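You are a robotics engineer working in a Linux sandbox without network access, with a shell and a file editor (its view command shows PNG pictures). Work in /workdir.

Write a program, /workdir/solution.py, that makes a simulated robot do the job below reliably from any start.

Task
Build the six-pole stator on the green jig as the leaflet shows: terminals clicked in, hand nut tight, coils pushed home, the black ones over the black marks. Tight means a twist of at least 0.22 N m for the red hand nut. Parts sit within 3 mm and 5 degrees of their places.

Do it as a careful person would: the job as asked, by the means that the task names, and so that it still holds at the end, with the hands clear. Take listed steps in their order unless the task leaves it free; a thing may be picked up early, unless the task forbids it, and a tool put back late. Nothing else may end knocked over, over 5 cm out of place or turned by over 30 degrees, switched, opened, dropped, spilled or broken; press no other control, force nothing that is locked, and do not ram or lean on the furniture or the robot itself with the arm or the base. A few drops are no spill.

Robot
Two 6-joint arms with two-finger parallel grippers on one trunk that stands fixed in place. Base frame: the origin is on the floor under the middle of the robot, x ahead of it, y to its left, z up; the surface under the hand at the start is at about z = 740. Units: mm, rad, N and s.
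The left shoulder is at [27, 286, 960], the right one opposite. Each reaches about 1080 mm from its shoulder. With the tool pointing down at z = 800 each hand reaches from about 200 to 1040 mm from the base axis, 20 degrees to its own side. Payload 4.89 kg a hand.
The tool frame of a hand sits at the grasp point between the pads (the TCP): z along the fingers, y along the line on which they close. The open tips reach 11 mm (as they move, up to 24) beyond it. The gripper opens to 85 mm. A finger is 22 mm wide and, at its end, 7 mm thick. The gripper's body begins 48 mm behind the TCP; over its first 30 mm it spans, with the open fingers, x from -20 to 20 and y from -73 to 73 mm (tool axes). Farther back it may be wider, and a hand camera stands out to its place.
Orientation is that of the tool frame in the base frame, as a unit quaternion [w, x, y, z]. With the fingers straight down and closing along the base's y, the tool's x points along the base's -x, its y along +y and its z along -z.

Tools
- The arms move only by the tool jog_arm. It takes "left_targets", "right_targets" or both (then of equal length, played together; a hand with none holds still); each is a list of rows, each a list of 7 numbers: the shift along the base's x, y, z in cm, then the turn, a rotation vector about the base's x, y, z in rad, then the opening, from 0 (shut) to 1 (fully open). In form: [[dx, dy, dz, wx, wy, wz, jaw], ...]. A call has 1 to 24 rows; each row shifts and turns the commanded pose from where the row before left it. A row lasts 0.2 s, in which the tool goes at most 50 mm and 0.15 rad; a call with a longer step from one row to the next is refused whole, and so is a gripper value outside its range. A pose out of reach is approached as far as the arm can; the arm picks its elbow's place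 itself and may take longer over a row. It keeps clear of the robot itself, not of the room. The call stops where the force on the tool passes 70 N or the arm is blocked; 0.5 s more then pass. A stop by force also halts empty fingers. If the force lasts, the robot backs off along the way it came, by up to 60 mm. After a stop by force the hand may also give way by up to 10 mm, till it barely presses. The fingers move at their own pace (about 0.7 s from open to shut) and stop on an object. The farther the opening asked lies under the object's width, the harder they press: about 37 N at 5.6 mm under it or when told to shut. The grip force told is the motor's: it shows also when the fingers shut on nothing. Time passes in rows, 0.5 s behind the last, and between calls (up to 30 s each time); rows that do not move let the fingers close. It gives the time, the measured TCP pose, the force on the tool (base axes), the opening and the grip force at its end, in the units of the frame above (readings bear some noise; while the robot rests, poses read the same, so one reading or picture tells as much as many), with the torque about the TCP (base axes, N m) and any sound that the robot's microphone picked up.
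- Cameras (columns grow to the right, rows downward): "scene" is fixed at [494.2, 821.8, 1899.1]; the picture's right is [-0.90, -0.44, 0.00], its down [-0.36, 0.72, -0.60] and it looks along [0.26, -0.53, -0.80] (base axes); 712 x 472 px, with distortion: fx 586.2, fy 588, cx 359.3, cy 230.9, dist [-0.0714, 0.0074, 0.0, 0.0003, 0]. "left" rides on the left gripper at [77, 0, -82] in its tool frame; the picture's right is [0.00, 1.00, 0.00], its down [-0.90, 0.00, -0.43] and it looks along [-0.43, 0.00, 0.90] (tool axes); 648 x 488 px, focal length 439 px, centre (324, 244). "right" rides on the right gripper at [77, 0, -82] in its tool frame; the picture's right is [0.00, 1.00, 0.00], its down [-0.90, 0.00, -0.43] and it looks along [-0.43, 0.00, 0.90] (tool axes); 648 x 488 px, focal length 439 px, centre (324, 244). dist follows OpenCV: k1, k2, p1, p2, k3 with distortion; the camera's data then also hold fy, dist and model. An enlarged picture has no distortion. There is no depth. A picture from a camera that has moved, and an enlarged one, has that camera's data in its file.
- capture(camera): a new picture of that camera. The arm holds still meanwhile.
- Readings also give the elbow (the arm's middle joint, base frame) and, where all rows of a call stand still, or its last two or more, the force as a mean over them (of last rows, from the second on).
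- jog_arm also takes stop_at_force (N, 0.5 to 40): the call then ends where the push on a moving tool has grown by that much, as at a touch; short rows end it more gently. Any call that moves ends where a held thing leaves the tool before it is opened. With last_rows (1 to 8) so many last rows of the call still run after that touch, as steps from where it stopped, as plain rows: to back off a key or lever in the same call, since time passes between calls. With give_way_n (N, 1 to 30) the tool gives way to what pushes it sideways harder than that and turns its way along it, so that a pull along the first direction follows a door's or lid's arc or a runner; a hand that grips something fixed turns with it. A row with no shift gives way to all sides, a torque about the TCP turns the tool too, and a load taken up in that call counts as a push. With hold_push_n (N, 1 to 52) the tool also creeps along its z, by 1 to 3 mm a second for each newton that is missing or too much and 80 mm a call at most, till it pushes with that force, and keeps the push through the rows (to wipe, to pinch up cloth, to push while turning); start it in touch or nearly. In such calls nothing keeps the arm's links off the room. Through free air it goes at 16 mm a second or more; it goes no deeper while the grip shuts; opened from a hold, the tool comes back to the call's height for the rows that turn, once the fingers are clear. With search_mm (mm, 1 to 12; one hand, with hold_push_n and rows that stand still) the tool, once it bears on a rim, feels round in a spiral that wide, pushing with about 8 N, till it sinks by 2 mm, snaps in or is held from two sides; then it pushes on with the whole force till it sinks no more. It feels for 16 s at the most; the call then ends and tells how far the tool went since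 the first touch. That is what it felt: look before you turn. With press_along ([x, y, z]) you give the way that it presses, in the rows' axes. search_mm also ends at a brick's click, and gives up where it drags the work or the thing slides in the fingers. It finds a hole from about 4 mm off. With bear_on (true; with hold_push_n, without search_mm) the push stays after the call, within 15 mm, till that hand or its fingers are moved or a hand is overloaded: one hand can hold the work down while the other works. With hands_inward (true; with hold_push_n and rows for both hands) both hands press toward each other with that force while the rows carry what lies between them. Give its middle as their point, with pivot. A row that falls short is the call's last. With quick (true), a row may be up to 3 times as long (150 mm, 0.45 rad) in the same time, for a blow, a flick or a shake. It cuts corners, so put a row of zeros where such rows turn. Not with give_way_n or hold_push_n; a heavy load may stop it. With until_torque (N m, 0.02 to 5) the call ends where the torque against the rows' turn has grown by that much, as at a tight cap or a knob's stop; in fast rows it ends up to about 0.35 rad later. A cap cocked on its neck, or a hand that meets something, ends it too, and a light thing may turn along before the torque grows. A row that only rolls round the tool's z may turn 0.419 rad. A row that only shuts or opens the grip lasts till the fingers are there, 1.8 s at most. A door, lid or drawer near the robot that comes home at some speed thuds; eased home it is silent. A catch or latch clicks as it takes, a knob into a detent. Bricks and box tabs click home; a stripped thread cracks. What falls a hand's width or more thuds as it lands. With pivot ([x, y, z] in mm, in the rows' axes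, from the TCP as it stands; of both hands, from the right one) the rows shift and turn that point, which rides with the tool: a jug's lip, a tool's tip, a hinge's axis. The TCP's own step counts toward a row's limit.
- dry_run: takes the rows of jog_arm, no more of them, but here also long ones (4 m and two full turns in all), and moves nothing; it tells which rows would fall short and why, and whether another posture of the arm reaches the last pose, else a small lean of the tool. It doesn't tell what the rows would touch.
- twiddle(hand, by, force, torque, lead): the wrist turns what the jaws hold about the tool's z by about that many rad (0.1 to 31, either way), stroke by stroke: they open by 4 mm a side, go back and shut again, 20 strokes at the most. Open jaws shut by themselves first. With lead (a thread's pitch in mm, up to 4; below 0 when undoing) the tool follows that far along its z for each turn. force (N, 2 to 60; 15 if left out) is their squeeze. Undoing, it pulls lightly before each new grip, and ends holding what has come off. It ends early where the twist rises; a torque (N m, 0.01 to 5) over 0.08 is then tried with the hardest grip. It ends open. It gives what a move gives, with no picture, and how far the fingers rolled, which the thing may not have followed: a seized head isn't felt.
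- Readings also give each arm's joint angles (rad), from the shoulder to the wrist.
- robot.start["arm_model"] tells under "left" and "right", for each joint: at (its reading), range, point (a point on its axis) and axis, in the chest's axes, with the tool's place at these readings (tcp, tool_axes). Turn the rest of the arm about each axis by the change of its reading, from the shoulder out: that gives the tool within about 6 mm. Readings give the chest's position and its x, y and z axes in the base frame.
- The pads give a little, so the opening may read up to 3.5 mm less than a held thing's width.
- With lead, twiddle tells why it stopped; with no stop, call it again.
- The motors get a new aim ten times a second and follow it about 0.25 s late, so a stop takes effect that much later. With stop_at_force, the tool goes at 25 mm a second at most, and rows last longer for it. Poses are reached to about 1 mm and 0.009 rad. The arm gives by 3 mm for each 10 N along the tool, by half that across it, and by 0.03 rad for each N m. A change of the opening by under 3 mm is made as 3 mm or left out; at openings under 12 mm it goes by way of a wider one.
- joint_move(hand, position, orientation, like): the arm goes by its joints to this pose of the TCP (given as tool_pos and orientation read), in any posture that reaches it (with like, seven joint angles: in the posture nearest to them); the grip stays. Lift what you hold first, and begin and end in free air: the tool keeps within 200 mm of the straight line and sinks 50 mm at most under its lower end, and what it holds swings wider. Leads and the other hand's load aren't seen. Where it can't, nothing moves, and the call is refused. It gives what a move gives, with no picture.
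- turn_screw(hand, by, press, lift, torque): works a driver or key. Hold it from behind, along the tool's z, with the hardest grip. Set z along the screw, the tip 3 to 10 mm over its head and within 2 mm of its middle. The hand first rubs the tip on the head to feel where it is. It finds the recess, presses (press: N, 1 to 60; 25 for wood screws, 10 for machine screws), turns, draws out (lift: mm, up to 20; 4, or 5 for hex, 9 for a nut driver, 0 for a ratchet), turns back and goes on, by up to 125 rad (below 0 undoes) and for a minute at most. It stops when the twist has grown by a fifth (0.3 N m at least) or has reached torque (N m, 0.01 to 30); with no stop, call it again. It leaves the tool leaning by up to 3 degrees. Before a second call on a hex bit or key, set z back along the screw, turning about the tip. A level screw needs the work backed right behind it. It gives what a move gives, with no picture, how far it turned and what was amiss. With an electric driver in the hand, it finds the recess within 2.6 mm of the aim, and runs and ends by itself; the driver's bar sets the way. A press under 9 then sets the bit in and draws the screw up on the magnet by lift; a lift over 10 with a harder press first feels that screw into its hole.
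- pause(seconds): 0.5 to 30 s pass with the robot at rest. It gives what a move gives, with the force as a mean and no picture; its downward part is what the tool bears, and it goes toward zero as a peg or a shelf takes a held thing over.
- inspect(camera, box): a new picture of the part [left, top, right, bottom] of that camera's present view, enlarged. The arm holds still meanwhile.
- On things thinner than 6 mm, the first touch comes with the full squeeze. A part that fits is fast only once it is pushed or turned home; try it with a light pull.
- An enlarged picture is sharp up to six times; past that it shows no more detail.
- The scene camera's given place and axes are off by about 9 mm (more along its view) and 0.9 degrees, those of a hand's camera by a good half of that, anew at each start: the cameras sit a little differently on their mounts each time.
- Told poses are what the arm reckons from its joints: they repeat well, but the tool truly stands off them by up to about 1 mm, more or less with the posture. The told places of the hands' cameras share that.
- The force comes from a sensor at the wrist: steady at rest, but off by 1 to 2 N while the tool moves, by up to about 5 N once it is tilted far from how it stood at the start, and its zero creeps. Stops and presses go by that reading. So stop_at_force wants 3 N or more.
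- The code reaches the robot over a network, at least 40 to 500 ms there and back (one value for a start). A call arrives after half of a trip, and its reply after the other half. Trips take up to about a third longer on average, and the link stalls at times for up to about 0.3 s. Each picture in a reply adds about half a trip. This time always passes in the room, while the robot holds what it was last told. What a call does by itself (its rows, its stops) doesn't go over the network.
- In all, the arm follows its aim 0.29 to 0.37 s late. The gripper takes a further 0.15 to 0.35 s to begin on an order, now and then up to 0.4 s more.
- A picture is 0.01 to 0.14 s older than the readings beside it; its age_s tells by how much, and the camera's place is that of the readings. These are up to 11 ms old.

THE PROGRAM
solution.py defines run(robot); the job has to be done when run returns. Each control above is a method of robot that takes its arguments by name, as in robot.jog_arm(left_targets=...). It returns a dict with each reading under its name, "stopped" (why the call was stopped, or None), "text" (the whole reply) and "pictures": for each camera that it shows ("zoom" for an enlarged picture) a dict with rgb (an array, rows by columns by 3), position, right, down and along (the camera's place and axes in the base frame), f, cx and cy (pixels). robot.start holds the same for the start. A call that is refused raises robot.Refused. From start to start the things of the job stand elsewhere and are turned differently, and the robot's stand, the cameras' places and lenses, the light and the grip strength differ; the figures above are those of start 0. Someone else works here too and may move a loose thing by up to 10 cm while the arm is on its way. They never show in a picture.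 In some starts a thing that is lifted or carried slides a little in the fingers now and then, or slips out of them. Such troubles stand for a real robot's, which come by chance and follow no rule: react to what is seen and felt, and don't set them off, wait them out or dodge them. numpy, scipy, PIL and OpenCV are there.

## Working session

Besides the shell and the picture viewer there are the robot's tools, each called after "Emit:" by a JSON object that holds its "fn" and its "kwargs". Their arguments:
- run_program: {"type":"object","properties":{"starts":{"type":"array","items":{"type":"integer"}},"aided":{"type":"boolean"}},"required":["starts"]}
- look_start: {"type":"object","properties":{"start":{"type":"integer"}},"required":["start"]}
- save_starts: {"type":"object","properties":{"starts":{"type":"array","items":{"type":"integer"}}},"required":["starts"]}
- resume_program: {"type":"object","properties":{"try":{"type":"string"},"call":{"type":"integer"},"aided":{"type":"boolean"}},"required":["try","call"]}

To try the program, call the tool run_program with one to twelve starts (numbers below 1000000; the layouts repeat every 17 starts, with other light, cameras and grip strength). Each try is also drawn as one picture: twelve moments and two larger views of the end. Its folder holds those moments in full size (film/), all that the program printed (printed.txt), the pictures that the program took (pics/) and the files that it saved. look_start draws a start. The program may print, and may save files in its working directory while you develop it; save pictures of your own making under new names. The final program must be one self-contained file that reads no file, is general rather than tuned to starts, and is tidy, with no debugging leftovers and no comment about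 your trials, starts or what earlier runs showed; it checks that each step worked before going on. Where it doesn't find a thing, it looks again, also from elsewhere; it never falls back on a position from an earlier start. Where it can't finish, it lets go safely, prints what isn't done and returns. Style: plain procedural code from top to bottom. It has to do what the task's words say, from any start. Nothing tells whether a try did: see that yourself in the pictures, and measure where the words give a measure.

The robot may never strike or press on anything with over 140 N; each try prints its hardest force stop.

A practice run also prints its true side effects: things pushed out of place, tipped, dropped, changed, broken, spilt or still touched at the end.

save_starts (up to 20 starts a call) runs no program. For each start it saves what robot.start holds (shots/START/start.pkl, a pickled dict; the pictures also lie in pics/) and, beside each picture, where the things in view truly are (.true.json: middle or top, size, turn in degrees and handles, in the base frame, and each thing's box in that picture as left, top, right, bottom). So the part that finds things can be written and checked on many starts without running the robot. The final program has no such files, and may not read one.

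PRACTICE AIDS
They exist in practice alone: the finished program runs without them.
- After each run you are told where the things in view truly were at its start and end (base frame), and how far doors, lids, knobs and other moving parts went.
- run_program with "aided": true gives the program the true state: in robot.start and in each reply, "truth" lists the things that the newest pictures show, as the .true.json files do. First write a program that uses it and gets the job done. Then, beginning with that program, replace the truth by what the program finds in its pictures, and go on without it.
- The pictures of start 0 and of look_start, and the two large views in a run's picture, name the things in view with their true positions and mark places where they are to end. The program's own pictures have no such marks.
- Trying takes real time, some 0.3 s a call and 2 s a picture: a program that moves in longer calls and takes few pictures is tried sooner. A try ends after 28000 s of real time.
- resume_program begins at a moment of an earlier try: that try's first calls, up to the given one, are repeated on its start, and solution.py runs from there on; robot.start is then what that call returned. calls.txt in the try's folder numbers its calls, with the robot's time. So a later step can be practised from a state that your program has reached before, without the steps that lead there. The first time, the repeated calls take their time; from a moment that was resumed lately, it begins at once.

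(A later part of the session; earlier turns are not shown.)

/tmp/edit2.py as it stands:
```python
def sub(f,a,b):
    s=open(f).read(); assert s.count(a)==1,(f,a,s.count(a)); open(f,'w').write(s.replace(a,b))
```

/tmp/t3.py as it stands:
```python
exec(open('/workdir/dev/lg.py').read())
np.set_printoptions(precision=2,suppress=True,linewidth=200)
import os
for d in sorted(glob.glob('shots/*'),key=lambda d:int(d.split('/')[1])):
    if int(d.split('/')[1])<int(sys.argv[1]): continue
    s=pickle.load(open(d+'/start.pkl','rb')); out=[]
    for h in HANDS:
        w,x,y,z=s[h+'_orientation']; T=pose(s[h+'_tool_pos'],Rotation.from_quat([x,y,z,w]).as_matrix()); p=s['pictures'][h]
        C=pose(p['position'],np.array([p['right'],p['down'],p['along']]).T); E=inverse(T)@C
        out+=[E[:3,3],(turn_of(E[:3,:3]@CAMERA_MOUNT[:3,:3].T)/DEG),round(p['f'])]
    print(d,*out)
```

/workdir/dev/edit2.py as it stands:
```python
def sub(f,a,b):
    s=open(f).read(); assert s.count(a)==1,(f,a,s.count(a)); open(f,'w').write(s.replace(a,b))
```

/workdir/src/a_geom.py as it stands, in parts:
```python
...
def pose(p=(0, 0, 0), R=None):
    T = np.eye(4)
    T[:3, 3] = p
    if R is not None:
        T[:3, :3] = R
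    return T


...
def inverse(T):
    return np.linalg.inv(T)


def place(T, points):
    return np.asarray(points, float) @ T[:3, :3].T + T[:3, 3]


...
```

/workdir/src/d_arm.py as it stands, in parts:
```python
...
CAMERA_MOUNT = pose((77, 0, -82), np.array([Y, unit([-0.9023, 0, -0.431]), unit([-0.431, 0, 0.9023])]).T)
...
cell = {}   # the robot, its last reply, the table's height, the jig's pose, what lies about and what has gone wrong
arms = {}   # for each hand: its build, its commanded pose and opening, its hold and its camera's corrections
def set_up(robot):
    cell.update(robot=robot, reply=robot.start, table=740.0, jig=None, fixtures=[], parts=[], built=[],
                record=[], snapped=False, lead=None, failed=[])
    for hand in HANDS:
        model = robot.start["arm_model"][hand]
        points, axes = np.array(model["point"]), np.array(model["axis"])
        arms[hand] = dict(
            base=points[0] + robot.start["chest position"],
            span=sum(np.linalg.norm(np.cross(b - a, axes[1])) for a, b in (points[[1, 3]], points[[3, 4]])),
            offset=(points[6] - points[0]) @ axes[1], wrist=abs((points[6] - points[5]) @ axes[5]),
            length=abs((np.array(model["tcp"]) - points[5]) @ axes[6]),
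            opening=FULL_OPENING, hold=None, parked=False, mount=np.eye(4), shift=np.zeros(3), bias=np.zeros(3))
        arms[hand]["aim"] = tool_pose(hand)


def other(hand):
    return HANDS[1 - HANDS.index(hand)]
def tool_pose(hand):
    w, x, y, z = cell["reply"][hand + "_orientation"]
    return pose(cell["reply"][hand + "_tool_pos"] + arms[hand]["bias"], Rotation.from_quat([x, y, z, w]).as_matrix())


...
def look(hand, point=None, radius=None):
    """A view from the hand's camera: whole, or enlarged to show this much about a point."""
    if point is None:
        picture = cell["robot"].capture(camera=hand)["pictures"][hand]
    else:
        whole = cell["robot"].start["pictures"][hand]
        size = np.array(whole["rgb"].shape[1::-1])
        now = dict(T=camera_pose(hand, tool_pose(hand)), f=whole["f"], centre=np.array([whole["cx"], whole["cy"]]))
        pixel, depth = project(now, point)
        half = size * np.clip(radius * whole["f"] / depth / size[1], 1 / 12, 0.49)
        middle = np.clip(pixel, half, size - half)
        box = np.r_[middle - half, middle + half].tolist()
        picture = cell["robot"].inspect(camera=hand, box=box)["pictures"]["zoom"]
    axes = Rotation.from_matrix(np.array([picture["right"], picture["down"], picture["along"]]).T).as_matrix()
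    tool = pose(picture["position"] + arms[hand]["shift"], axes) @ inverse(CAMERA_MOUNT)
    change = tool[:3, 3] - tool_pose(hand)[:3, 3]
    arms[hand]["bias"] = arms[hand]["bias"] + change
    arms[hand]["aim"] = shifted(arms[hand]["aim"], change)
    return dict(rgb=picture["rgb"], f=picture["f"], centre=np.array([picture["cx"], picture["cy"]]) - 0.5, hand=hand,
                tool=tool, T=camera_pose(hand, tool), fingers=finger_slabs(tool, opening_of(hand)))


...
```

```bash
cd /workdir; python3 /tmp/t3.py 1000 | cut -c1-150; cat shots/1000/pics/000_left.json; echo; python3 - <<'EOF'
import pickle
s=pickle.load(open('/workdir/shots/1000/start.pkl','rb'))
print({k:v for k,v in s['pictures']['left'].items() if k!='rgb'})
print(s['arm_model']['left'])
print(s['left_tool_pos'],s['left_orientation'])
EOF
```

```text
shots/1000 [ 75.9   0.2 -82.3] [-0.08  0.18  0.03] 439 [ 76.3  -0.9 -81.8] [-0.06  0.15 -0.01] 439
shots/1001 [ 78.1  -0.4 -82.1] [-0.02  0.07 -0.03] 439 [ 77.6   1.4 -81.7] [0.01 0.03 0.04] 439
shots/1002 [ 77.8   0.3 -81.9] [ 0.05  0.08 -0.02] 439 [ 77.24   1.41 -81.55] [ 0.1   0.12 -0.02] 439
shots/1003 [ 77.7   0.3 -82.1] [0.07 0.13 0.01] 439 [ 76.7   0.9 -81.7] [0.07 0.16 0.  ] 439
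shots/1004 [ 76.63  -1.6  -82.75] [-0.04  0.09 -0.08] 439 [ 78.3  -0.5 -81.5] [-0.09 -0.01 -0.02] 439
shots/1005 [ 78.    0.  -82.6] [-0.07  0.09 -0.04] 439 [ 77.6   1.3 -81.6] [-0.13  0.04  0.  ] 439
shots/1006 [ 75.8  -0.6 -82.6] [0.   0.08 0.03] 439 [ 77.27  -1.66 -81.81] [-0.06  0.12  0.05] 439
shots/1007 [ 76.34  -1.5  -82.25] [-0.01  0.11  0.11] 439 [ 77.9  -1.1 -81.5] [-0.04  0.07  0.08] 439
shots/1008 [ 75.8   0.7 -81.9] [ 0.03  0.01 -0.03] 439 [ 75.74  -0.14 -81.55] [ 0.05  0.07 -0.02] 439
shots/1009 [ 76.1  -0.1 -82.2] [ 0.06  0.09 -0.01] 439 [ 77.    -1.05 -81.8 ] [ 0.    0.05 -0.07] 439
shots/1010 [ 75.4   0.6 -82.2] [0.1  0.08 0.13] 439 [ 75.6  -1.1 -81.8] [0.04 0.07 0.14] 439
shots/1011 [ 76.3   0.9 -81.9] [ 0.06  0.07 -0.02] 439 [ 75.7  -0.4 -81.4] [-0.    0.05 -0.03] 439
shots/1012 [ 76.94  -1.56 -82.25] [-0.05  0.    0.02] 439 [ 78.3  -0.5 -81.7] [ 0.02  0.02 -0.03] 439
shots/1013 [ 78.16   0.49 -82.24] [-0.06  0.07  0.05] 439 [ 76.56   1.1  -81.75] [-0.05 -0.01  0.05] 439
shots/1014 [ 76.3  -0.9 -82.3] [-0.04 -0.02  0.11] 439 [ 77.7  -1.2 -81.4] [-0.08 -0.08  0.07] 439
shots/1015 [ 77.6  -0.6 -82.3] [ 0.06 -0.05 -0.04] 439 [ 76.14   0.46 -77.95] [ 0.05  0.01 -0.01] 439
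shots/1016 [ 76.    1.  -82.3] [ 0.03 -0.02  0.09] 439 [ 75.7   -0.56 -81.3 ] [-0.03 -0.03  0.06] 439
shots/1017 [ 75.86  -0.92 -82.15] [-0.01  0.05 -0.03] 439 [ 77.   -1.4 -81.7] [ 0.08  0.07 -0.  ] 439
shots/1018 [ 78.2   0.5 -82.4] [ 0.08 -0.01 -0.  ] 439 [ 77.     1.51 -81.7 ] [ 0.12  0.04 -0.1 ] 439
shots/1019 [ 75.7  -0.8 -82.5] [-0.07  0.   -0.02] 439 [ 77.04  -1.5  -81.55] [-0.06 -0.02  0.01] 439
shots/1020 [ 75.6   0.4 -82.1] [ 0.02  0.11 -0.04] 439 [ 75.84  -1.2  -81.55] [-0.05  0.12  0.01] 439
shots/1021 [ 78.1   -0.76 -82.3 ] [0.02 0.01 0.03] 439 [ 78.     0.57 -81.5 ] [-0.02  0.03  0.03] 439
shots/1022 [ 77.8  -0.5 -82.5] [-0.03 -0.01  0.01] 439 [ 78.16   1.1  -81.34] [-0.03 -0.05 -0.03] 439
shots/1023 [ 77.2  -1.1 -82.2] [ 0.07  0.01 -0.03] 439 [ 78.    -0.44 -81.7 ] [ 0.02  0.05 -0.04] 439
shots/1024 [ 77.5  -1.3 -82.5] [-0.04 -0.01  0.09] 439 [ 78.6    0.19 -81.5 ] [-0.09  0.01  0.08] 439
shots/1025 [ 78.1  -0.6 -82.4] [0.03 0.02 0.  ] 439 [ 77.94   0.96 -81.55] [ 0.03  0.07 -0.01] 439
shots/1026 [ 77.2  -1.2 -82.2] [-0.01  0.17 -0.03] 439 [ 78.5  -0.4 -81.5] [-0.04  0.12 -0.01] 439
shots/1027 [ 77.8  -0.5 -82. ] [0.01 0.01 0.01] 439 [ 77.44   1.06 -81.55] [0.06 0.09 0.02] 439
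shots/1028 [ 75.6   1.4 -78.6] [ 0.05 -0.03  0.1 ] 439 [ 75.57   0.95 -81.55] [ 0.07 -0.02  0.04] 439
shots/1029 [ 76.2    1.15 -82.6 ] [ 0.03  0.1  -0.13] 439 [ 75.6  -0.4 -81.5] [ 0.    0.02 -0.05] 439
shots/1030 [ 75.7   -0.75 -82.5 ] [0.01 0.03 0.04] 439 [ 77.   -1.6 -81.6] [-0.01  0.04  0.06] 439
shots/1031 [ 76.2   0.9 -82.3] [-0.04  0.1   0.01] 439 [ 75.14   0.16 -81.85] [0.04 0.12 0.03] 439
shots/1032 [ 76.9  -1.1 -82.1] [ 0.04 -0.04  0.1 ] 439 [ 78.24  -0.1  -81.66] [0.02 0.02 0.06] 439
shots/1033 [ 76.7   0.9 -82. ] [ 0.06 -0.03  0.06] 439 [ 74.9    0.45 -79.8 ] [ 0.08  0.06 -0.  ] 439
shots/1034 [ 75.8  -0.5 -82.1] [-0.03  0.05  0.07] 439 [ 77.   -1.1 -81.8] [-0.07  0.04  0.03] 439
shots/1035 [ 76.8   1.1 -82.1] [ 0.06  0.01 -0.01] 439 [ 75.5   0.2 -82. ] [0.11 0.05 0.02] 439
shots/1036 [ 77.3   0.9 -82.2] [ 0.04 -0.01  0.11] 439 [ 76.2   1.  -81.3] [-0.02 -0.06  0.09] 439
shots/1037 [ 75.9  -0.4 -82.3] [0.05 0.13 0.05] 439 [ 77.4   -1.61 -81.3 ] [-0.03  0.15  0.1 ] 439
shots/1038 [ 75.9    0.15 -82.2 ] [ 0.03 -0.02 -0.  ] 439 [ 76.4  -1.1 -81.4] [0.01 0.03 0.01] 439
shots/1039 [ 75.54  -0.1  -82.25] [ 0.09  0.1  -0.02] 439 [ 76.7  -1.3 -81.7] [0.04 0.04 0.01] 439
{"position": [442.2, 215.1, 1121.2], "right": [0.0005, 1.0, 0.0015], "down": [0.9037, -0.0011, 0.4282], "along": [0.4282, 0.0011, -0.9037], "f": 438.7, "cx": 324.0, "cy": 244.0, "age_s": 0.048}
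{'position': array([ 442.2,  215.1, 1121.2]), 'right': array([5.0e-04, 1.0e+00, 1.5e-03]), 'down': array([ 0.9037, -0.0011,  0.4282]), 'along': array([ 0.4282,  0.0011, -0.9037]), 'f': 438.7, 'cx': 324.0, 'cy': 244.0, 'age_s': 0.048}
{'at': [0.15097, 0.01414, 0.0, 1.82492, 1.83818, 1.57115, 0.15027], 'range': [[-2.96706, 2.96706], [-1.65806, 1.95477], [0.0, 0.0], [0.03491, 2.86234], [-1.15192, 4.76475], [-2.96706, 2.96706], [-3.05433, 3.05433]], 'point': [[60.0, 420.0, 0.0], [39.3, 283.6, 0.0], [39.3, 283.6, 0.0], [64.9, 412.2, 425.0], [438.6, 355.3, 321.0], [419.5, 229.8, 321.0], [518.3, 214.8, 220.9]], 'axis': [[0.0, 0.0, -1.0], [0.1504, 0.9886, 0.0], [0.0, 0.0, 0.0], [0.1504, 0.9886, 0.0], [-0.1504, -0.9886, 0.0], [0.9886, -0.1504, -0.0009], [0.0009, -0.0005, 1.0]], 'slides': [False, False, False, False, False, False, False], 'tcp': [518.2, 214.9, 78.9], 'tool_axes': [[-1.0, 0.0007, 0.0009], [0.0007, 1.0, 0.0005], [-0.0009, 0.0005, -1.0]]}
[518.1, 214.9, 1038.9] [0.0, 0.0, 1.0, 0.0]
```

```bash
cd /workdir; python3 - <<'EOF'
exec(open('/workdir/dev/edit2.py').read())
sub('src/d_arm.py','''        arms[hand]["aim"] = tool_pose(hand)


def other(hand):''','''        arms[hand].update(aim=tool_pose(hand), told_mount=told_mount(hand))


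def told_mount(hand):
    """Where the camera is told to sit on the hand: at its usual place, unless it is clearly moved along its view."""
    camera = place(inverse(tool_pose(hand)), cell["robot"].start["pictures"][hand]["position"])
    along = (camera[2] - CAMERA_MOUNT[2, 3]) / CAMERA_MOUNT[2, 2]
    return CAMERA_MOUNT @ pose(along * Z) if abs(along) > 1.1 else CAMERA_MOUNT


def other(hand):''')
sub('src/d_arm.py','''axes) @ inverse(CAMERA_MOUNT)
''','''axes) @ inverse(arms[hand]["told_mount"])
''')
EOF
grep -n "CAMERA_MOUNT" src/*.py dev/dbg.py dev/res.sh; cat dev/res.sh; dev/mk.sh dev/dbg.py; awk 'length>120' src/*.py
```

```text
src/d_arm.py:9:CAMERA_MOUNT = pose((77, 0, -82), np.array([Y, unit([-0.9023, 0, -0.431]), unit([-0.431, 0, 0.9023])]).T)
src/d_arm.py:35:    along = (camera[2] - CAMERA_MOUNT[2, 3]) / CAMERA_MOUNT[2, 2]
src/d_arm.py:36:    return CAMERA_MOUNT @ pose(along * Z) if abs(along) > 1.1 else CAMERA_MOUNT
src/d_arm.py:205:    return T @ CAMERA_MOUNT @ arms[hand]["mount"]
src/d_arm.py:236:        T = pose(point - R @ place(CAMERA_MOUNT, distance * unit([0, -0.12, 1])), R)
src/e_survey.py:96:        errors = [inverse(T) @ tool @ CAMERA_MOUNT @ mount @ in_camera for tool, in_camera in seen]
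#!/bin/bash
# res.sh RUN STEP [UNTIL] [extra.py...]: solution.py that resumes before that step; prints the call number
cd /workdir; python3 - "$@" <<'P'
import sys,pickle,base64
b=open(f'runs/{sys.argv[1]}/st/{int(sys.argv[2]):02d}.pkl','rb').read()
open('/tmp/res.py','w').write(f"\nimport base64\nRESUME=base64.b64decode('{base64.b64encode(b).decode()}')\nUNTIL={sys.argv[3] if len(sys.argv)>3 else 99}\n")
print('call',pickle.loads(b)['calls'])
P
dev/mk.sh dev/dbg.py /tmp/res.py "${@:4}"
```

Emit:
{"fn": "run_program", "kwargs": {"starts": [71,1015,1028,1033,74,75,76,77,78,79], "aided": true}}

```text
start 71: the program ran to its end; ended at 1947 s after 649 calls; force stops 0; side effects: none; picture: runs/044_start71/film.png
truly, at the start (base frame, mm): lamination pack middle [640.0, 185.0, 756.0], turned -78.0 degrees; lamination pack middle [670.0, 330.0, 756.0], turned -110.0 degrees; lamination pack middle [790.0, 245.0, 756.0], turned -82.0 degrees; copper rivet middle [778.0, -20.0, 752.0], turned 142.0 degrees; copper rivet middle [858.0, 110.0, 757.0], turned -61.0 degrees; copper rivet middle [845.0, -7.0, 752.0], turned 42.0 degrees; copper coil middle [651.0, -273.0, 754.0], turned 6.0 degrees; copper coil middle [454.0, -238.0, 754.0], turned 157.0 degrees; black coil middle [593.0, -251.0, 754.0], turned 35.0 degrees; copper coil middle [741.0, -290.0, 754.0], turned -69.0 degrees; copper coil middle [843.0, -179.0, 754.0], turned -4.0 degrees; black coil middle [792.0, -430.0, 754.0], turned 64.0 degrees; terminal plate middle [705.0, -360.0, 757.0], turned -75.0 degrees; clamp collar middle [897.0, -319.0, 750.0], turned 134.0 degrees; brass terminal middle [470.0, -178.0, 744.0], turned 72.0 degrees; brass terminal middle [537.0,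 -322.0, 744.0], turned -59.0 degrees
truly, at the end (base frame, mm): lamination pack middle [670.0, 0.0, 787.0], turned -90.0 degrees; lamination pack middle [670.0, 0.0, 782.0], turned -90.0 degrees; lamination pack middle [670.0, 0.0, 791.0], turned -90.0 degrees; copper rivet middle [659.0, -18.0, 786.0], turned -164.0 degrees; copper rivet middle [659.0, 18.0, 786.0], turned 23.0 degrees; copper coil middle [637.0, 19.0, 786.0], turned -30.0 degrees; copper coil middle [637.0, -19.0, 786.0], turned -150.0 degrees; black coil middle [670.0, 38.0, 786.0], turned -90.0 degrees; black coil middle [670.0, -38.0, 786.0], turned 90.0 degrees; terminal plate middle [670.0, 0.0, 797.0], turned -90.0 degrees; clamp collar middle [670.0, 0.0, 810.0], turned 166.0 degrees; brass terminal middle [648.0, 0.0, 804.0], turned 148.0 degrees; red hand nut middle [670.0, 0.0, 830.0], turned 40.0 degrees; magnet cage middle [670.0, -750.0, 753.0], turned -90.0 degrees
The stator is built.

start 1015: the program ran to its end; ended at 1935 s after 726 calls; force stops 0; side effects: none; picture: runs/044_start1015/film.png
truly, at the start (base frame, mm): lamination pack middle [740.0, 285.0, 756.0], turned -78.0 degrees; lamination pack middle [770.0, 430.0, 756.0], turned -110.0 degrees; lamination pack middle [890.0, 345.0, 756.0], turned -82.0 degrees; copper rivet middle [870.0, 201.0, 752.0], turned -28.0 degrees; copper rivet middle [852.0, 25.0, 752.0], turned -140.0 degrees; copper rivet middle [625.0, 73.0, 752.0], turned -40.0 degrees; copper coil middle [890.0, -239.0, 754.0], turned -30.0 degrees; copper coil middle [573.0, -21.0, 754.0], turned -65.0 degrees; black coil middle [774.0, -21.0, 754.0], turned -53.0 degrees; copper coil middle [906.0, -315.0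, 754.0], turned 19.0 degrees; copper coil middle [827.0, -168.0, 754.0], turned 97.0 degrees; black coil middle [928.0, -174.0, 754.0], turned -94.0 degrees; terminal plate middle [805.0, -260.0, 757.0], turned -75.0 degrees; clamp collar middle [898.0, 38.0, 750.0], turned 51.0 degrees; brass terminal middle [850.0, -56.0, 749.0], turned -86.0 degrees; brass terminal middle [900.0, 104.0, 744.0], turned -83.0 degrees
truly, at the end (base frame, mm): lamination pack middle [770.0, 99.0, 791.0], turned -90.0 degrees; lamination pack middle [770.0, 99.0, 782.0], turned -90.0 degrees; lamination pack middle [770.0, 99.0, 787.0], turned -90.0 degrees; copper rivet middle [759.0, 118.0, 786.0], turned -40.0 degrees; copper rivet middle [791.0, 99.0, 786.0], turned -118.0 degrees; copper rivet middle [759.0, 81.0, 786.0], turned 17.0 degrees; copper coil middle [803.0, 118.0, 786.0], turned 30.0 degrees; copper coil middle [803.0, 80.0, 786.0], turned -30.0 degrees; black coil middle [770.0, 61.0, 786.0], turned -90.0 degrees; copper coil middle [737.0, 118.0, 786.0], turned -30.0 degrees; copper coil middle [737.0, 81.0, 786.0], turned 30.0 degrees; black coil middle [771.0, 138.0, 786.0], turned 90.0 degrees; terminal plate middle [770.0, 100.0, 797.0], turned -90.0 degrees; clamp collar middle [770.0, 100.0, 810.0], turned 74.0 degrees; brass terminal middle [748.0, 100.0, 804.0], turned 175.0 degrees; brass terminal middle [780.0, 118.0, 804.0], turned -134.0 degrees
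The stator is built.

start 1028: the program ran to its end; ended at 1704 s after 671 calls; force stops 0; side effects: none; picture: runs/044_start1028/film.png
truly, at the start (base frame, mm): lamination pack middle [740.0, 285.0, 756.0], turned -78.0 degrees; lamination pack middle [770.0, 430.0, 756.0], turned -110.0 degrees; lamination pack middle [890.0, 345.0, 756.0], turned -82.0 degrees; copper rivet middle [756.0, -120.0, 752.0], turned 108.0 degrees; copper rivet middle [860.0, 184.0, 752.0], turned -53.0 degrees; copper rivet middle [965.0, 457.0, 752.0], turned -69.0 degrees; copper coil middle [950.0, -261.0, 754.0], turned -46.0 degrees; copper coil middle [901.0, 91.0, 754.0], turned 143.0 degrees; black coil middle [941.0, 9.0, 754.0], turned 10.0 degrees; copper coil middle [846.0, -139.0, 754.0], turned -159.0 degrees; copper coil middle [606.0, -117.0, 754.0], turned -54.0 degrees; black coil middle [643.0, -257.0, 754.0], turned 5.0 degrees; terminal plate middle [806.0, -262.0, 757.0], turned -74.0 degrees; clamp collar middle [894.0, -200.0, 750.0], turned 59.0 degrees; brass terminal middle [862.0, 242.0, 744.0], turned -67.0 degrees; brass terminal middle [963.0, -115.0, 744.0], turned 121.0 degrees
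truly, at the end (base frame, mm): lamination pack middle [770.0, 100.0, 787.0], turned -90.0 degrees; lamination pack middle [770.0, 100.0, 782.0], turned -90.0 degrees; lamination pack middle [770.0, 100.0, 791.0], turned -90.0 degrees; copper rivet middle [759.0, 118.0, 786.0], turned -79.0 degrees; copper rivet middle [760.0, 82.0, 786.0], turned -22.0 degrees; copper coil middle [804.0, 81.0, 786.0], turned -30.0 degrees; copper coil middle [804.0, 118.0, 786.0], turned -150.0 degrees; black coil middle [770.0, 62.0, 786.0], turned 90.0 degrees; copper coil middle [737.0, 119.0, 786.0], turned 150.0 degrees; copper coil middle [737.0, 81.0, 786.0], turned 30.0 degrees; black coil middle [771.0, 138.0, 786.0], turned -90.0 degrees; terminal plate middle [770.0, 100.0, 797.0], turned -90.0 degrees; clamp collar middle [770.0, 99.0, 810.0], turned 77.0 degrees; brass terminal middle [748.0, 100.0, 804.0], turned 151.0 degrees; brass terminal middle [781.0, 81.0, 804.0], turned 147.0 degrees; red hand nut middle [770.0, 100.0, 830.0], turned -91.0 degrees
The stator is built.

start 1033: the program ran to its end; ended at 1564 s after 616 calls; force stops 0; side effects: none; picture: runs/044_start1033/film.png
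truly, at the start (base frame, mm): lamination pack middle [640.0, 235.0, 756.0], turned -78.0 degrees; lamination pack middle [670.0, 380.0, 756.0], turned -110.0 degrees; lamination pack middle [790.0, 295.0, 756.0], turned -82.0 degrees; copper rivet middle [914.0, 289.0, 752.0], turned -110.0 degrees; copper rivet middle [471.0, 13.0, 752.0], turned -85.0 degrees; copper rivet middle [615.0, -137.0, 752.0], turned 136.0 degrees; copper coil middle [764.0, 149.0, 754.0], turned 10.0 degrees; copper coil middle [555.0, 28.0, 754.0], turned 101.0 degrees; black coil middle [691.0, -102.0, 754.0], turned -133.0 degrees; copper coil middle [423.0, -217.0, 754.0], turned 151.0 degrees; copper coil middle [471.0, 120.0, 754.0], turned 157.0 degrees; black coil middle [823.0, -224.0, 754.0], turned -137.0 degrees; terminal plate middle [705.0, -310.0, 757.0], turned -75.0 degrees; clamp collar middle [792.0, 57.0, 750.0], turned 36.0 degrees; brass terminal middle [527.0, 68.0, 744.0], turned -172.0 degrees; brass terminal middle [835.0, -319.0, 744.0], turned 178.0 degrees
truly, at the end (base frame, mm): lamination pack middle [670.0, 50.0, 791.0], turned -90.0 degrees; lamination pack middle [670.0, 50.0, 782.0], turned -90.0 degrees; lamination pack middle [670.0, 50.0, 787.0], turned -90.0 degrees; copper rivet middle [659.0, 32.0, 786.0], turned -16.0 degrees; copper rivet middle [660.0, 68.0, 786.0], turned 122.0 degrees; copper coil middle [637.0, 69.0, 786.0], turned 150.0 degrees; copper coil middle [637.0, 31.0, 786.0], turned -150.0 degrees; black coil middle [670.0, 12.0, 786.0], turned -90.0 degrees; terminal plate middle [670.0, 50.0, 797.0], turned -92.0 degrees; clamp collar middle [670.0, 49.0, 810.0], turned 34.0 degrees; brass terminal middle [649.0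, 50.0, 804.0], turned 175.0 degrees; red hand nut middle [670.0, 50.0, 830.0], turned -81.0 degrees; magnet cage middle [670.0, -700.0, 753.0], turned -90.0 degrees
The stator is built.

start 74: the program ran to its end; ended at 1989 s after 765 calls; force stops 0; side effects: none; picture: runs/044_start74/film.png
truly, at the start (base frame, mm): lamination pack middle [740.0, 185.0, 756.0], turned -78.0 degrees; lamination pack middle [770.0, 330.0, 756.0], turned -110.0 degrees; lamination pack middle [890.0, 245.0, 756.0], turned -82.0 degrees; copper rivet middle [702.0, -211.0, 752.0], turned 39.0 degrees; copper rivet middle [844.0, 106.0, 752.0], turned 48.0 degrees; copper rivet middle [932.0, 163.0, 752.0], turned -130.0 degrees; copper coil middle [877.0, -349.0, 754.0], turned -117.0 degrees; copper coil middle [977.0, -246.0, 754.0], turned 74.0 degrees; black coil middle [695.0, -335.0, 754.0], turned -147.0 degrees; copper coil middle [568.0, 61.0, 754.0], turned 139.0 degrees; copper coil middle [915.0, -9.0, 754.0], turned -173.0 degrees; black coil middle [904.0, -71.0, 754.0], turned 100.0 degrees; terminal plate middle [805.0, -360.0, 757.0], turned -75.0 degrees; clamp collar middle [788.0, -129.0, 750.0], turned -78.0 degrees; brass terminal middle [984.0, -332.0, 744.0], turned -172.0 degrees; brass terminal middle [877.0, 4.0, 744.0], turned 64.0 degrees
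truly, at the end (base frame, mm): lamination pack middle [770.0, 0.0, 791.0], turned -90.0 degrees; lamination pack middle [770.0, 0.0, 782.0], turned -90.0 degrees; lamination pack middle [770.0, 0.0, 787.0], turned -90.0 degrees; copper rivet middle [759.0, 18.0, 786.0], turned 48.0 degrees; copper rivet middle [759.0, -18.0, 786.0], turned 113.0 degrees; copper rivet middle [791.0, 0.0, 786.0], turned -157.0 degrees; copper coil middle [803.0, -18.0, 786.0], turned 150.0 degrees; copper coil middle [803.0, 19.0, 786.0], turned -150.0 degrees; black coil middle [769.0, -38.0, 786.0], turned -90.0 degrees; copper coil middle [737.0, 19.0, 786.0], turned 150.0 degrees; copper coil middle [737.0, -19.0, 786.0], turned -150.0 degrees; black coil middle [770.0, 38.0, 786.0], turned -90.0 degrees; terminal plate middle [770.0, 0.0, 797.0], turned -90.0 degrees; clamp collar middle [770.0, 0.0, 810.0], turned -73.0 degrees; brass terminal middle [780.0, 19.0, 804.0], turned -166.0 degrees; brass terminal middle [780.0, -19.0, 804.0], turned -165.0 degrees
The stator is built.

start 75: the program ran to its end; ended at 2207 s after 815 calls; force stops 0; side effects: none; picture: runs/044_start75/film.png
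truly, at the start (base frame, mm): lamination pack middle [790.0, 385.0, 756.0], turned -78.0 degrees; lamination pack middle [820.0, 530.0, 756.0], turned -110.0 degrees; lamination pack middle [940.0, 445.0, 756.0], turned -82.0 degrees; copper rivet middle [871.0, 336.0, 752.0], turned -57.0 degrees; copper rivet middle [710.0, 184.0, 752.0], turned -105.0 degrees; copper rivet middle [940.0, 45.0, 757.0], turned 33.0 degrees; copper coil middle [967.0, -263.0, 754.0], turned 29.0 degrees; copper coil middle [694.0, 297.0, 754.0], turned 25.0 degrees; black coil middle [972.0, 193.0, 754.0], turned -164.0 degrees; copper coil middle [861.0, 23.0, 754.0], turned -167.0 degrees; copper coil middle [699.0, 60.0, 754.0], turned 89.0 degrees; black coil middle [898.0, -78.0, 754.0], turned -122.0 degrees; terminal plate middle [855.0, -160.0, 757.0], turned -75.0 degrees; clamp collar middle [660.0, -84.0, 750.0], turned 117.0 degrees; brass terminal middle [818.0, 42.0, 744.0], turned -131.0 degrees; brass terminal middle [910.0, 333.0, 744.0], turned -26.0 degrees
truly, at the end (base frame, mm): lamination pack middle [820.0, 200.0, 791.0], turned -90.0 degrees; lamination pack middle [821.0, 200.0, 782.0], turned -90.0 degrees; lamination pack middle [820.0, 200.0, 787.0], turned -90.0 degrees; copper rivet middle [810.0, 218.0, 786.0], turned -146.0 degrees; copper rivet middle [810.0, 181.0, 786.0], turned 88.0 degrees; copper coil middle [854.0, 181.0, 786.0], turned -30.0 degrees; copper coil middle [787.0, 181.0, 786.0], turned 30.0 degrees; black coil middle [821.0, 162.0, 786.0], turned -90.0 degrees; copper coil middle [854.0, 219.0, 786.0], turned -150.0 degrees; copper coil middle [787.0, 219.0, 786.0], turned 150.0 degrees; black coil middle [820.0, 238.0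, 786.0], turned 90.0 degrees; terminal plate middle [820.0, 200.0, 797.0], turned -90.0 degrees; clamp collar middle [820.0, 200.0, 810.0], turned 148.0 degrees; brass terminal middle [798.0, 200.0, 804.0], turned 176.0 degrees; brass terminal middle [831.0, 218.0, 804.0], turned -165.0 degrees; red hand nut middle [820.0, 200.0, 830.0], turned -26.0 degrees
The stator is built.

start 76: the program ran to its end; ended at 1966 s after 692 calls; force stops 0; side effects: none; picture: runs/044_start76/film.png
truly, at the start (base frame, mm): lamination pack middle [740.0, 285.0, 756.0], turned -78.0 degrees; lamination pack middle [770.0, 430.0, 756.0], turned -110.0 degrees; lamination pack middle [890.0, 345.0, 756.0], turned -82.0 degrees; copper rivet middle [756.0, -120.0, 752.0], turned 108.0 degrees; copper rivet middle [860.0, 184.0, 752.0], turned -53.0 degrees; copper rivet middle [965.0, 457.0, 752.0], turned -69.0 degrees; copper coil middle [950.0, -261.0, 754.0], turned -46.0 degrees; copper coil middle [901.0, 91.0, 754.0], turned 143.0 degrees; black coil middle [941.0, 9.0, 754.0], turned 10.0 degrees; copper coil middle [846.0, -139.0, 754.0], turned -159.0 degrees; copper coil middle [606.0, -117.0, 754.0], turned -54.0 degrees; black coil middle [643.0, -257.0, 754.0], turned 5.0 degrees; terminal plate middle [806.0, -262.0, 757.0], turned -74.0 degrees; clamp collar middle [894.0, -200.0, 750.0], turned 59.0 degrees; brass terminal middle [862.0, 242.0, 744.0], turned -67.0 degrees; brass terminal middle [963.0, -115.0, 744.0], turned 121.0 degrees
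truly, at the end (base frame, mm): lamination pack middle [770.0, 100.0, 791.0], turned -90.0 degrees; lamination pack middle [770.0, 100.0, 782.0], turned -90.0 degrees; lamination pack middle [770.0, 100.0, 787.0], turned -90.0 degrees; copper rivet middle [759.0, 119.0, 786.0], turned 111.0 degrees; copper rivet middle [791.0, 100.0, 786.0], turned -53.0 degrees; copper rivet middle [759.0, 82.0, 786.0], turned -25.0 degrees; copper coil middle [737.0, 81.0, 786.0], turned 30.0 degrees; copper coil middle [737.0, 119.0, 786.0], turned 150.0 degrees; black coil middle [770.0, 62.0, 786.0], turned 90.0 degrees; copper coil middle [803.0, 81.0, 786.0], turned 150.0 degrees; copper coil middle [804.0, 119.0, 786.0], turned 30.0 degrees; black coil middle [770.0, 138.0, 786.0], turned -90.0 degrees; terminal plate middle [770.0, 100.0, 797.0], turned -91.0 degrees; clamp collar middle [770.0, 100.0, 810.0], turned 88.0 degrees; brass terminal middle [780.0, 81.0, 804.0], turned -34.0 degrees; brass terminal middle [748.0, 100.0, 804.0], turned 151.0 degrees
The stator is built.

start 77: the program ran to its end; ended at 1659 s after 610 calls; force stops 0; side effects: none; picture: runs/044_start77/film.png
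truly, at the start (base frame, mm): lamination pack middle [590.0, 335.0, 756.0], turned -78.0 degrees; lamination pack middle [620.0, 480.0, 756.0], turned -110.0 degrees; lamination pack middle [740.0, 395.0, 756.0], turned -82.0 degrees; copper rivet middle [510.0, 201.0, 752.0], turned -119.0 degrees; copper rivet middle [608.0, -80.0, 752.0], turned -144.0 degrees; copper rivet middle [813.0, 14.0, 752.0], turned -175.0 degrees; copper coil middle [507.0, -88.0, 754.0], turned 113.0 degrees; copper coil middle [738.0, -166.0, 754.0], turned -93.0 degrees; black coil middle [799.0, -47.0, 754.0], turned 8.0 degrees; copper coil middle [708.0, 292.0, 754.0], turned -70.0 degrees; copper coil middle [717.0, -326.0, 754.0], turned -105.0 degrees; black coil middle [616.0, 18.0, 754.0], turned 33.0 degrees; terminal plate middle [655.0, -210.0, 757.0], turned -75.0 degrees; clamp collar middle [454.0, -159.0, 750.0], turned 56.0 degrees; brass terminal middle [631.0, -39.0, 744.0], turned 83.0 degrees; brass terminal middle [475.0, 125.0, 744.0], turned -170.0 degrees
truly, at the end (base frame, mm): lamination pack middle [620.0, 150.0, 787.0], turned -90.0 degrees; lamination pack middle [620.0, 150.0, 782.0], turned -90.0 degrees; lamination pack middle [620.0, 150.0, 791.0], turned -90.0 degrees; copper rivet middle [610.0, 168.0, 786.0], turned -124.0 degrees; copper rivet middle [609.0, 132.0, 786.0], turned -124.0 degrees; copper coil middle [587.0, 131.0, 786.0], turned -150.0 degrees; copper coil middle [587.0, 168.0, 786.0], turned 150.0 degrees; black coil middle [620.0, 111.0, 786.0], turned -90.0 degrees; terminal plate middle [620.0, 150.0, 797.0], turned -90.0 degrees; clamp collar middle [620.0, 150.0, 810.0], turned 78.0 degrees; brass terminal middle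 [598.0, 150.0, 804.0], turned 167.0 degrees; red hand nut middle [620.0, 150.0, 830.0], turned -148.0 degrees; magnet cage middle [620.0, -600.0, 753.0], turned -90.0 degrees; flywheel cup middle [595.0, -745.0, 757.0], turned -65.0 degrees
The stator is built.

start 78: the program ran to its end; ended at 1763 s after 694 calls; force stops 0; side effects: none; picture: runs/044_start78/film.png
truly, at the start (base frame, mm): lamination pack middle [790.0, 335.0, 756.0], turned -78.0 degrees; lamination pack middle [820.0, 480.0, 756.0], turned -110.0 degrees; lamination pack middle [940.0, 395.0, 756.0], turned -82.0 degrees; copper rivet middle [709.0, 279.0, 752.0], turned -64.0 degrees; copper rivet middle [899.0, 167.0, 752.0], turned -108.0 degrees; copper rivet middle [860.0, -107.0, 752.0], turned -22.0 degrees; copper coil middle [859.0, 10.0, 754.0], turned -3.0 degrees; copper coil middle [637.0, 168.0, 754.0], turned -111.0 degrees; black coil middle [942.0, -248.0, 754.0], turned -14.0 degrees; copper coil middle [676.0, 51.0, 754.0], turned 43.0 degrees; copper coil middle [699.0, 128.0, 754.0], turned -70.0 degrees; black coil middle [923.0, 77.0, 754.0], turned -26.0 degrees; terminal plate middle [855.0, -210.0, 757.0], turned -75.0 degrees; clamp collar middle [674.0, -92.0, 750.0], turned -105.0 degrees; brass terminal middle [905.0, 252.0, 744.0], turned -161.0 degrees; brass terminal middle [987.0, 55.0, 744.0], turned 83.0 degrees
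truly, at the end (base frame, mm): lamination pack middle [820.0, 149.0, 787.0], turned -90.0 degrees; lamination pack middle [820.0, 149.0, 782.0], turned -90.0 degrees; lamination pack middle [820.0, 149.0, 791.0], turned -90.0 degrees; copper rivet middle [841.0, 150.0, 786.0], turned -78.0 degrees; copper rivet middle [809.0, 131.0, 786.0], turned -85.0 degrees; copper rivet middle [809.0, 168.0, 786.0], turned -2.0 degrees; copper coil middle [787.0, 131.0, 786.0], turned 30.0 degrees; copper coil middle [787.0, 168.0, 786.0], turned 150.0 degrees; black coil middle [820.0, 188.0, 786.0], turned -90.0 degrees; copper coil middle [853.0, 130.0, 786.0], turned -30.0 degrees; copper coil middle [853.0, 168.0, 786.0], turned 30.0 degrees; black coil middle [820.0, 111.0, 786.0], turned -90.0 degrees; terminal plate middle [820.0, 150.0, 797.0], turned -91.0 degrees; clamp collar middle [820.0, 150.0, 810.0], turned -93.0 degrees; brass terminal middle [798.0, 150.0, 804.0], turned -117.0 degrees; brass terminal middle [830.0, 131.0, 804.0], turned 139.0 degrees
The stator is built.

start 79: the program ran to its end; ended at 1786 s after 652 calls; force stops 0; side effects: none; picture: runs/044_start79/film.png
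truly, at the start (base frame, mm): lamination pack middle [690.0, 385.0, 756.0], turned -78.0 degrees; lamination pack middle [720.0, 530.0, 756.0], turned -110.0 degrees; lamination pack middle [840.0, 445.0, 756.0], turned -82.0 degrees; copper rivet middle [604.0, 390.0, 752.0], turned -93.0 degrees; copper rivet middle [915.0, 122.0, 752.0], turned -93.0 degrees; copper rivet middle [917.0, 81.0, 752.0], turned 152.0 degrees; copper coil middle [757.0, 71.0, 754.0], turned -173.0 degrees; copper coil middle [886.0, -86.0, 754.0], turned -47.0 degrees; black coil middle [654.0, 20.0, 754.0], turned -101.0 degrees; copper coil middle [589.0, 200.0, 754.0], turned -120.0 degrees; copper coil middle [803.0, 350.0, 754.0], turned -47.0 degrees; black coil middle [639.0, -104.0, 754.0], turned 90.0 degrees; terminal plate middle [755.0, -160.0, 757.0], turned -75.0 degrees; clamp collar middle [767.0, -82.0, 750.0], turned 91.0 degrees; brass terminal middle [721.0, -36.0, 744.0], turned 30.0 degrees; brass terminal middle [818.0, -94.0, 744.0], turned -173.0 degrees
truly, at the end (base frame, mm): lamination pack middle [720.0, 200.0, 787.0], turned -90.0 degrees; lamination pack middle [720.0, 200.0, 782.0], turned -90.0 degrees; lamination pack middle [720.0, 200.0, 791.0], turned -90.0 degrees; copper rivet middle [709.0, 182.0, 786.0], turned -85.0 degrees; copper rivet middle [741.0, 199.0, 786.0], turned -79.0 degrees; copper rivet middle [709.0, 218.0, 786.0], turned 152.0 degrees; copper coil middle [687.0, 181.0, 786.0], turned -150.0 degrees; copper coil middle [687.0, 219.0, 786.0], turned -30.0 degrees; black coil middle [720.0, 161.0, 786.0], turned -90.0 degrees; copper coil middle [753.0, 181.0, 786.0], turned 150.0 degrees; copper coil middle [753.0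, 218.0, 786.0], turned 30.0 degrees; black coil middle [720.0, 238.0, 786.0], turned 90.0 degrees; terminal plate middle [720.0, 200.0, 797.0], turned -90.0 degrees; clamp collar middle [720.0, 200.0, 810.0], turned 123.0 degrees; brass terminal middle [698.0, 200.0, 804.0], turned 163.0 degrees; brass terminal middle [730.0, 181.0, 804.0], turned 80.0 degrees
The stator is built.
```

```bash
cd /workdir; python3 dev/sum.py runs/044_start*/ | grep -v "stops so far" | grep -v "build pl/" | grep -v "seated_gap (1\." | cut -c1-150 | head -120
```

```text
== runs/044_start1015/ The stator is built.
 L50 [0:pack] #70 jog_arm left pos[769.6, 99.5, 898.8] open 54.5 row 16 left: the held thing left the tool
 L53 [0:pack] < slide_in False cpu0
 L61 [0:pack] < seated_gap None cpu0
 L68 [0:pack] < seated_gap None cpu0
 L76 [0:pack] < seated_gap None cpu0
 L83 [0:pack] < seated_gap None cpu0
 L84 [0:pack] < finish False cpu1
 L85 [0:pack] > search pack [768.96  99.05 878.87] t=210.0 call=83
 L93 [0:pack] < stray_on_work <pack [771.3  92.7 796.5] up[-0.28 -0.49  0.82] s1.00 rise0.00> cpu66
 L415 [7:terminal] #287 jog_arm left pos[684.2, 51.7, 828.5] open 0.0 row 13 left: the held thing left the tool
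 L418 [7:terminal] < slide_in False cpu0
 L419 [7:terminal] > search terminal [683.65  42.32 810.68] t=708.2 call=288
 L429 [7:terminal] < stray_on_work <terminal [679.5  34.  745. ] up[1. 0. 0.] s1.00 rise0.26> cpu18
== runs/044_start1028/ The stator is built.
== runs/044_start1033/ The stator is built.
== runs/044_start71/ The stator is built.
 L330 [7:terminal] < pick_up False cpu0
 L331 [7:terminal] > search terminal [ 534.5  -320.66  745.47] t=640.0 call=238
 L739 [14:copper coil] #498 jog_arm right pos[842.7, -178.5, 804.9] open 16.7 row 7 right: the held thing left the tool
 L742 [14:copper coil] < pick_up False cpu0
 L743 [14:copper coil] > search copper coil [ 841.55 -178.02  785.46] t=1531.1 call=501
== runs/044_start74/ The stator is built.
 L342 [6:plate] < slide_in False cpu2
 L421 [7:terminal] ! plan <terminal [876.9   5.9 745.2] up[ 1.  0. -0.] s1.00 rise0.02> rel [107.   5. -36.] shift pl/0277.pkl
 L627 [9:terminal] #399 jog_arm right pos[586.5, -62.7, 797.9] open 0.0 row 20 right: the held thing left the tool
 L630 [9:terminal] > search terminal [581.65 -63.54 778.83] t=928.0 call=400
 L1009 [15:copper coil] #628 jog_arm right pos[867.1, -196.1, 829.2] open 9.9 row 6 right: the held thing left the tool
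 L1012 [15:copper coil] > search copper coil [ 872.15 -194.72  810.67] t=1663.8 call=629
 L1035 [15:copper coil] #642 jog_arm right pos[725.5, -209.7, 833.5] open 16.5 row 12 right: the held thing left the tool
 L1038 [15:copper coil] > search copper coil [ 730.38 -196.92  817.92] t=1696.2 call=643
== runs/044_start75/ The stator is built.
 L48 [0:pack] #69 jog_arm left pos[820.3, 356.3, 809.7] open 54.4 row 8 left: the held thing left the tool
 L51 [0:pack] < slide_in False cpu0
 L52 [0:pack] > search pack [821.6  356.42 789.91] t=182.4 call=70
 L213 [0:pack] < slide_in False cpu10
 L214 [0:pack] #105 jog_arm left pos[679.3, 81.0, 816.7] open 54.4 row 18 left: the held thing left the tool
 L216 [0:pack] > search pack [681.61  81.25 796.65] t=281.9 call=106
 L304 [2:pack] > search pack t=423.7 call=160
 L307 [2:pack] < stray_on_work None cpu1
 L980 [12:black coil] #557 jog_arm left pos[875.1, 152.7, 853.3] open 17.3 row 10 left: the held thing left the tool
 L983 [12:black coil] < slide_in False cpu1
 L984 [12:black coil] > search black coil [878.28 156.33 834.05] t=1529.1 call=558
 L994 [12:black coil] < stray_on_work <black coil [935.  139.6 754.3] up[ 0. -1.  0.] s1.00 rise-0.46> cpu39
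== runs/044_start76/ The stator is built.
 L372 [7:terminal] < pick_up False cpu0
 L373 [7:terminal] > search terminal [863.98 241.02 745.18] t=606.6 call=237
 L867 [13:black coil] > search black coil t=1450.4 call=496
 L870 [13:black coil] < stray_on_work None cpu1
== runs/044_start77/ The stator is built.
 L419 [8:terminal] < pick_up False cpu0
 L420 [8:terminal] > search terminal [578.61 -49.05 745.71] t=671.2 call=277
== runs/044_start78/ The stator is built.
== runs/044_start79/ The stator is built.
 L695 [11:nut] #414 jog_arm left pos[697.8, -16.2, 823.6] open 25.2 row 8 left: the held thing left the tool
 L698 [11:nut] > search nut [703.44 -18.67 804.64] t=1024.0 call=415
```

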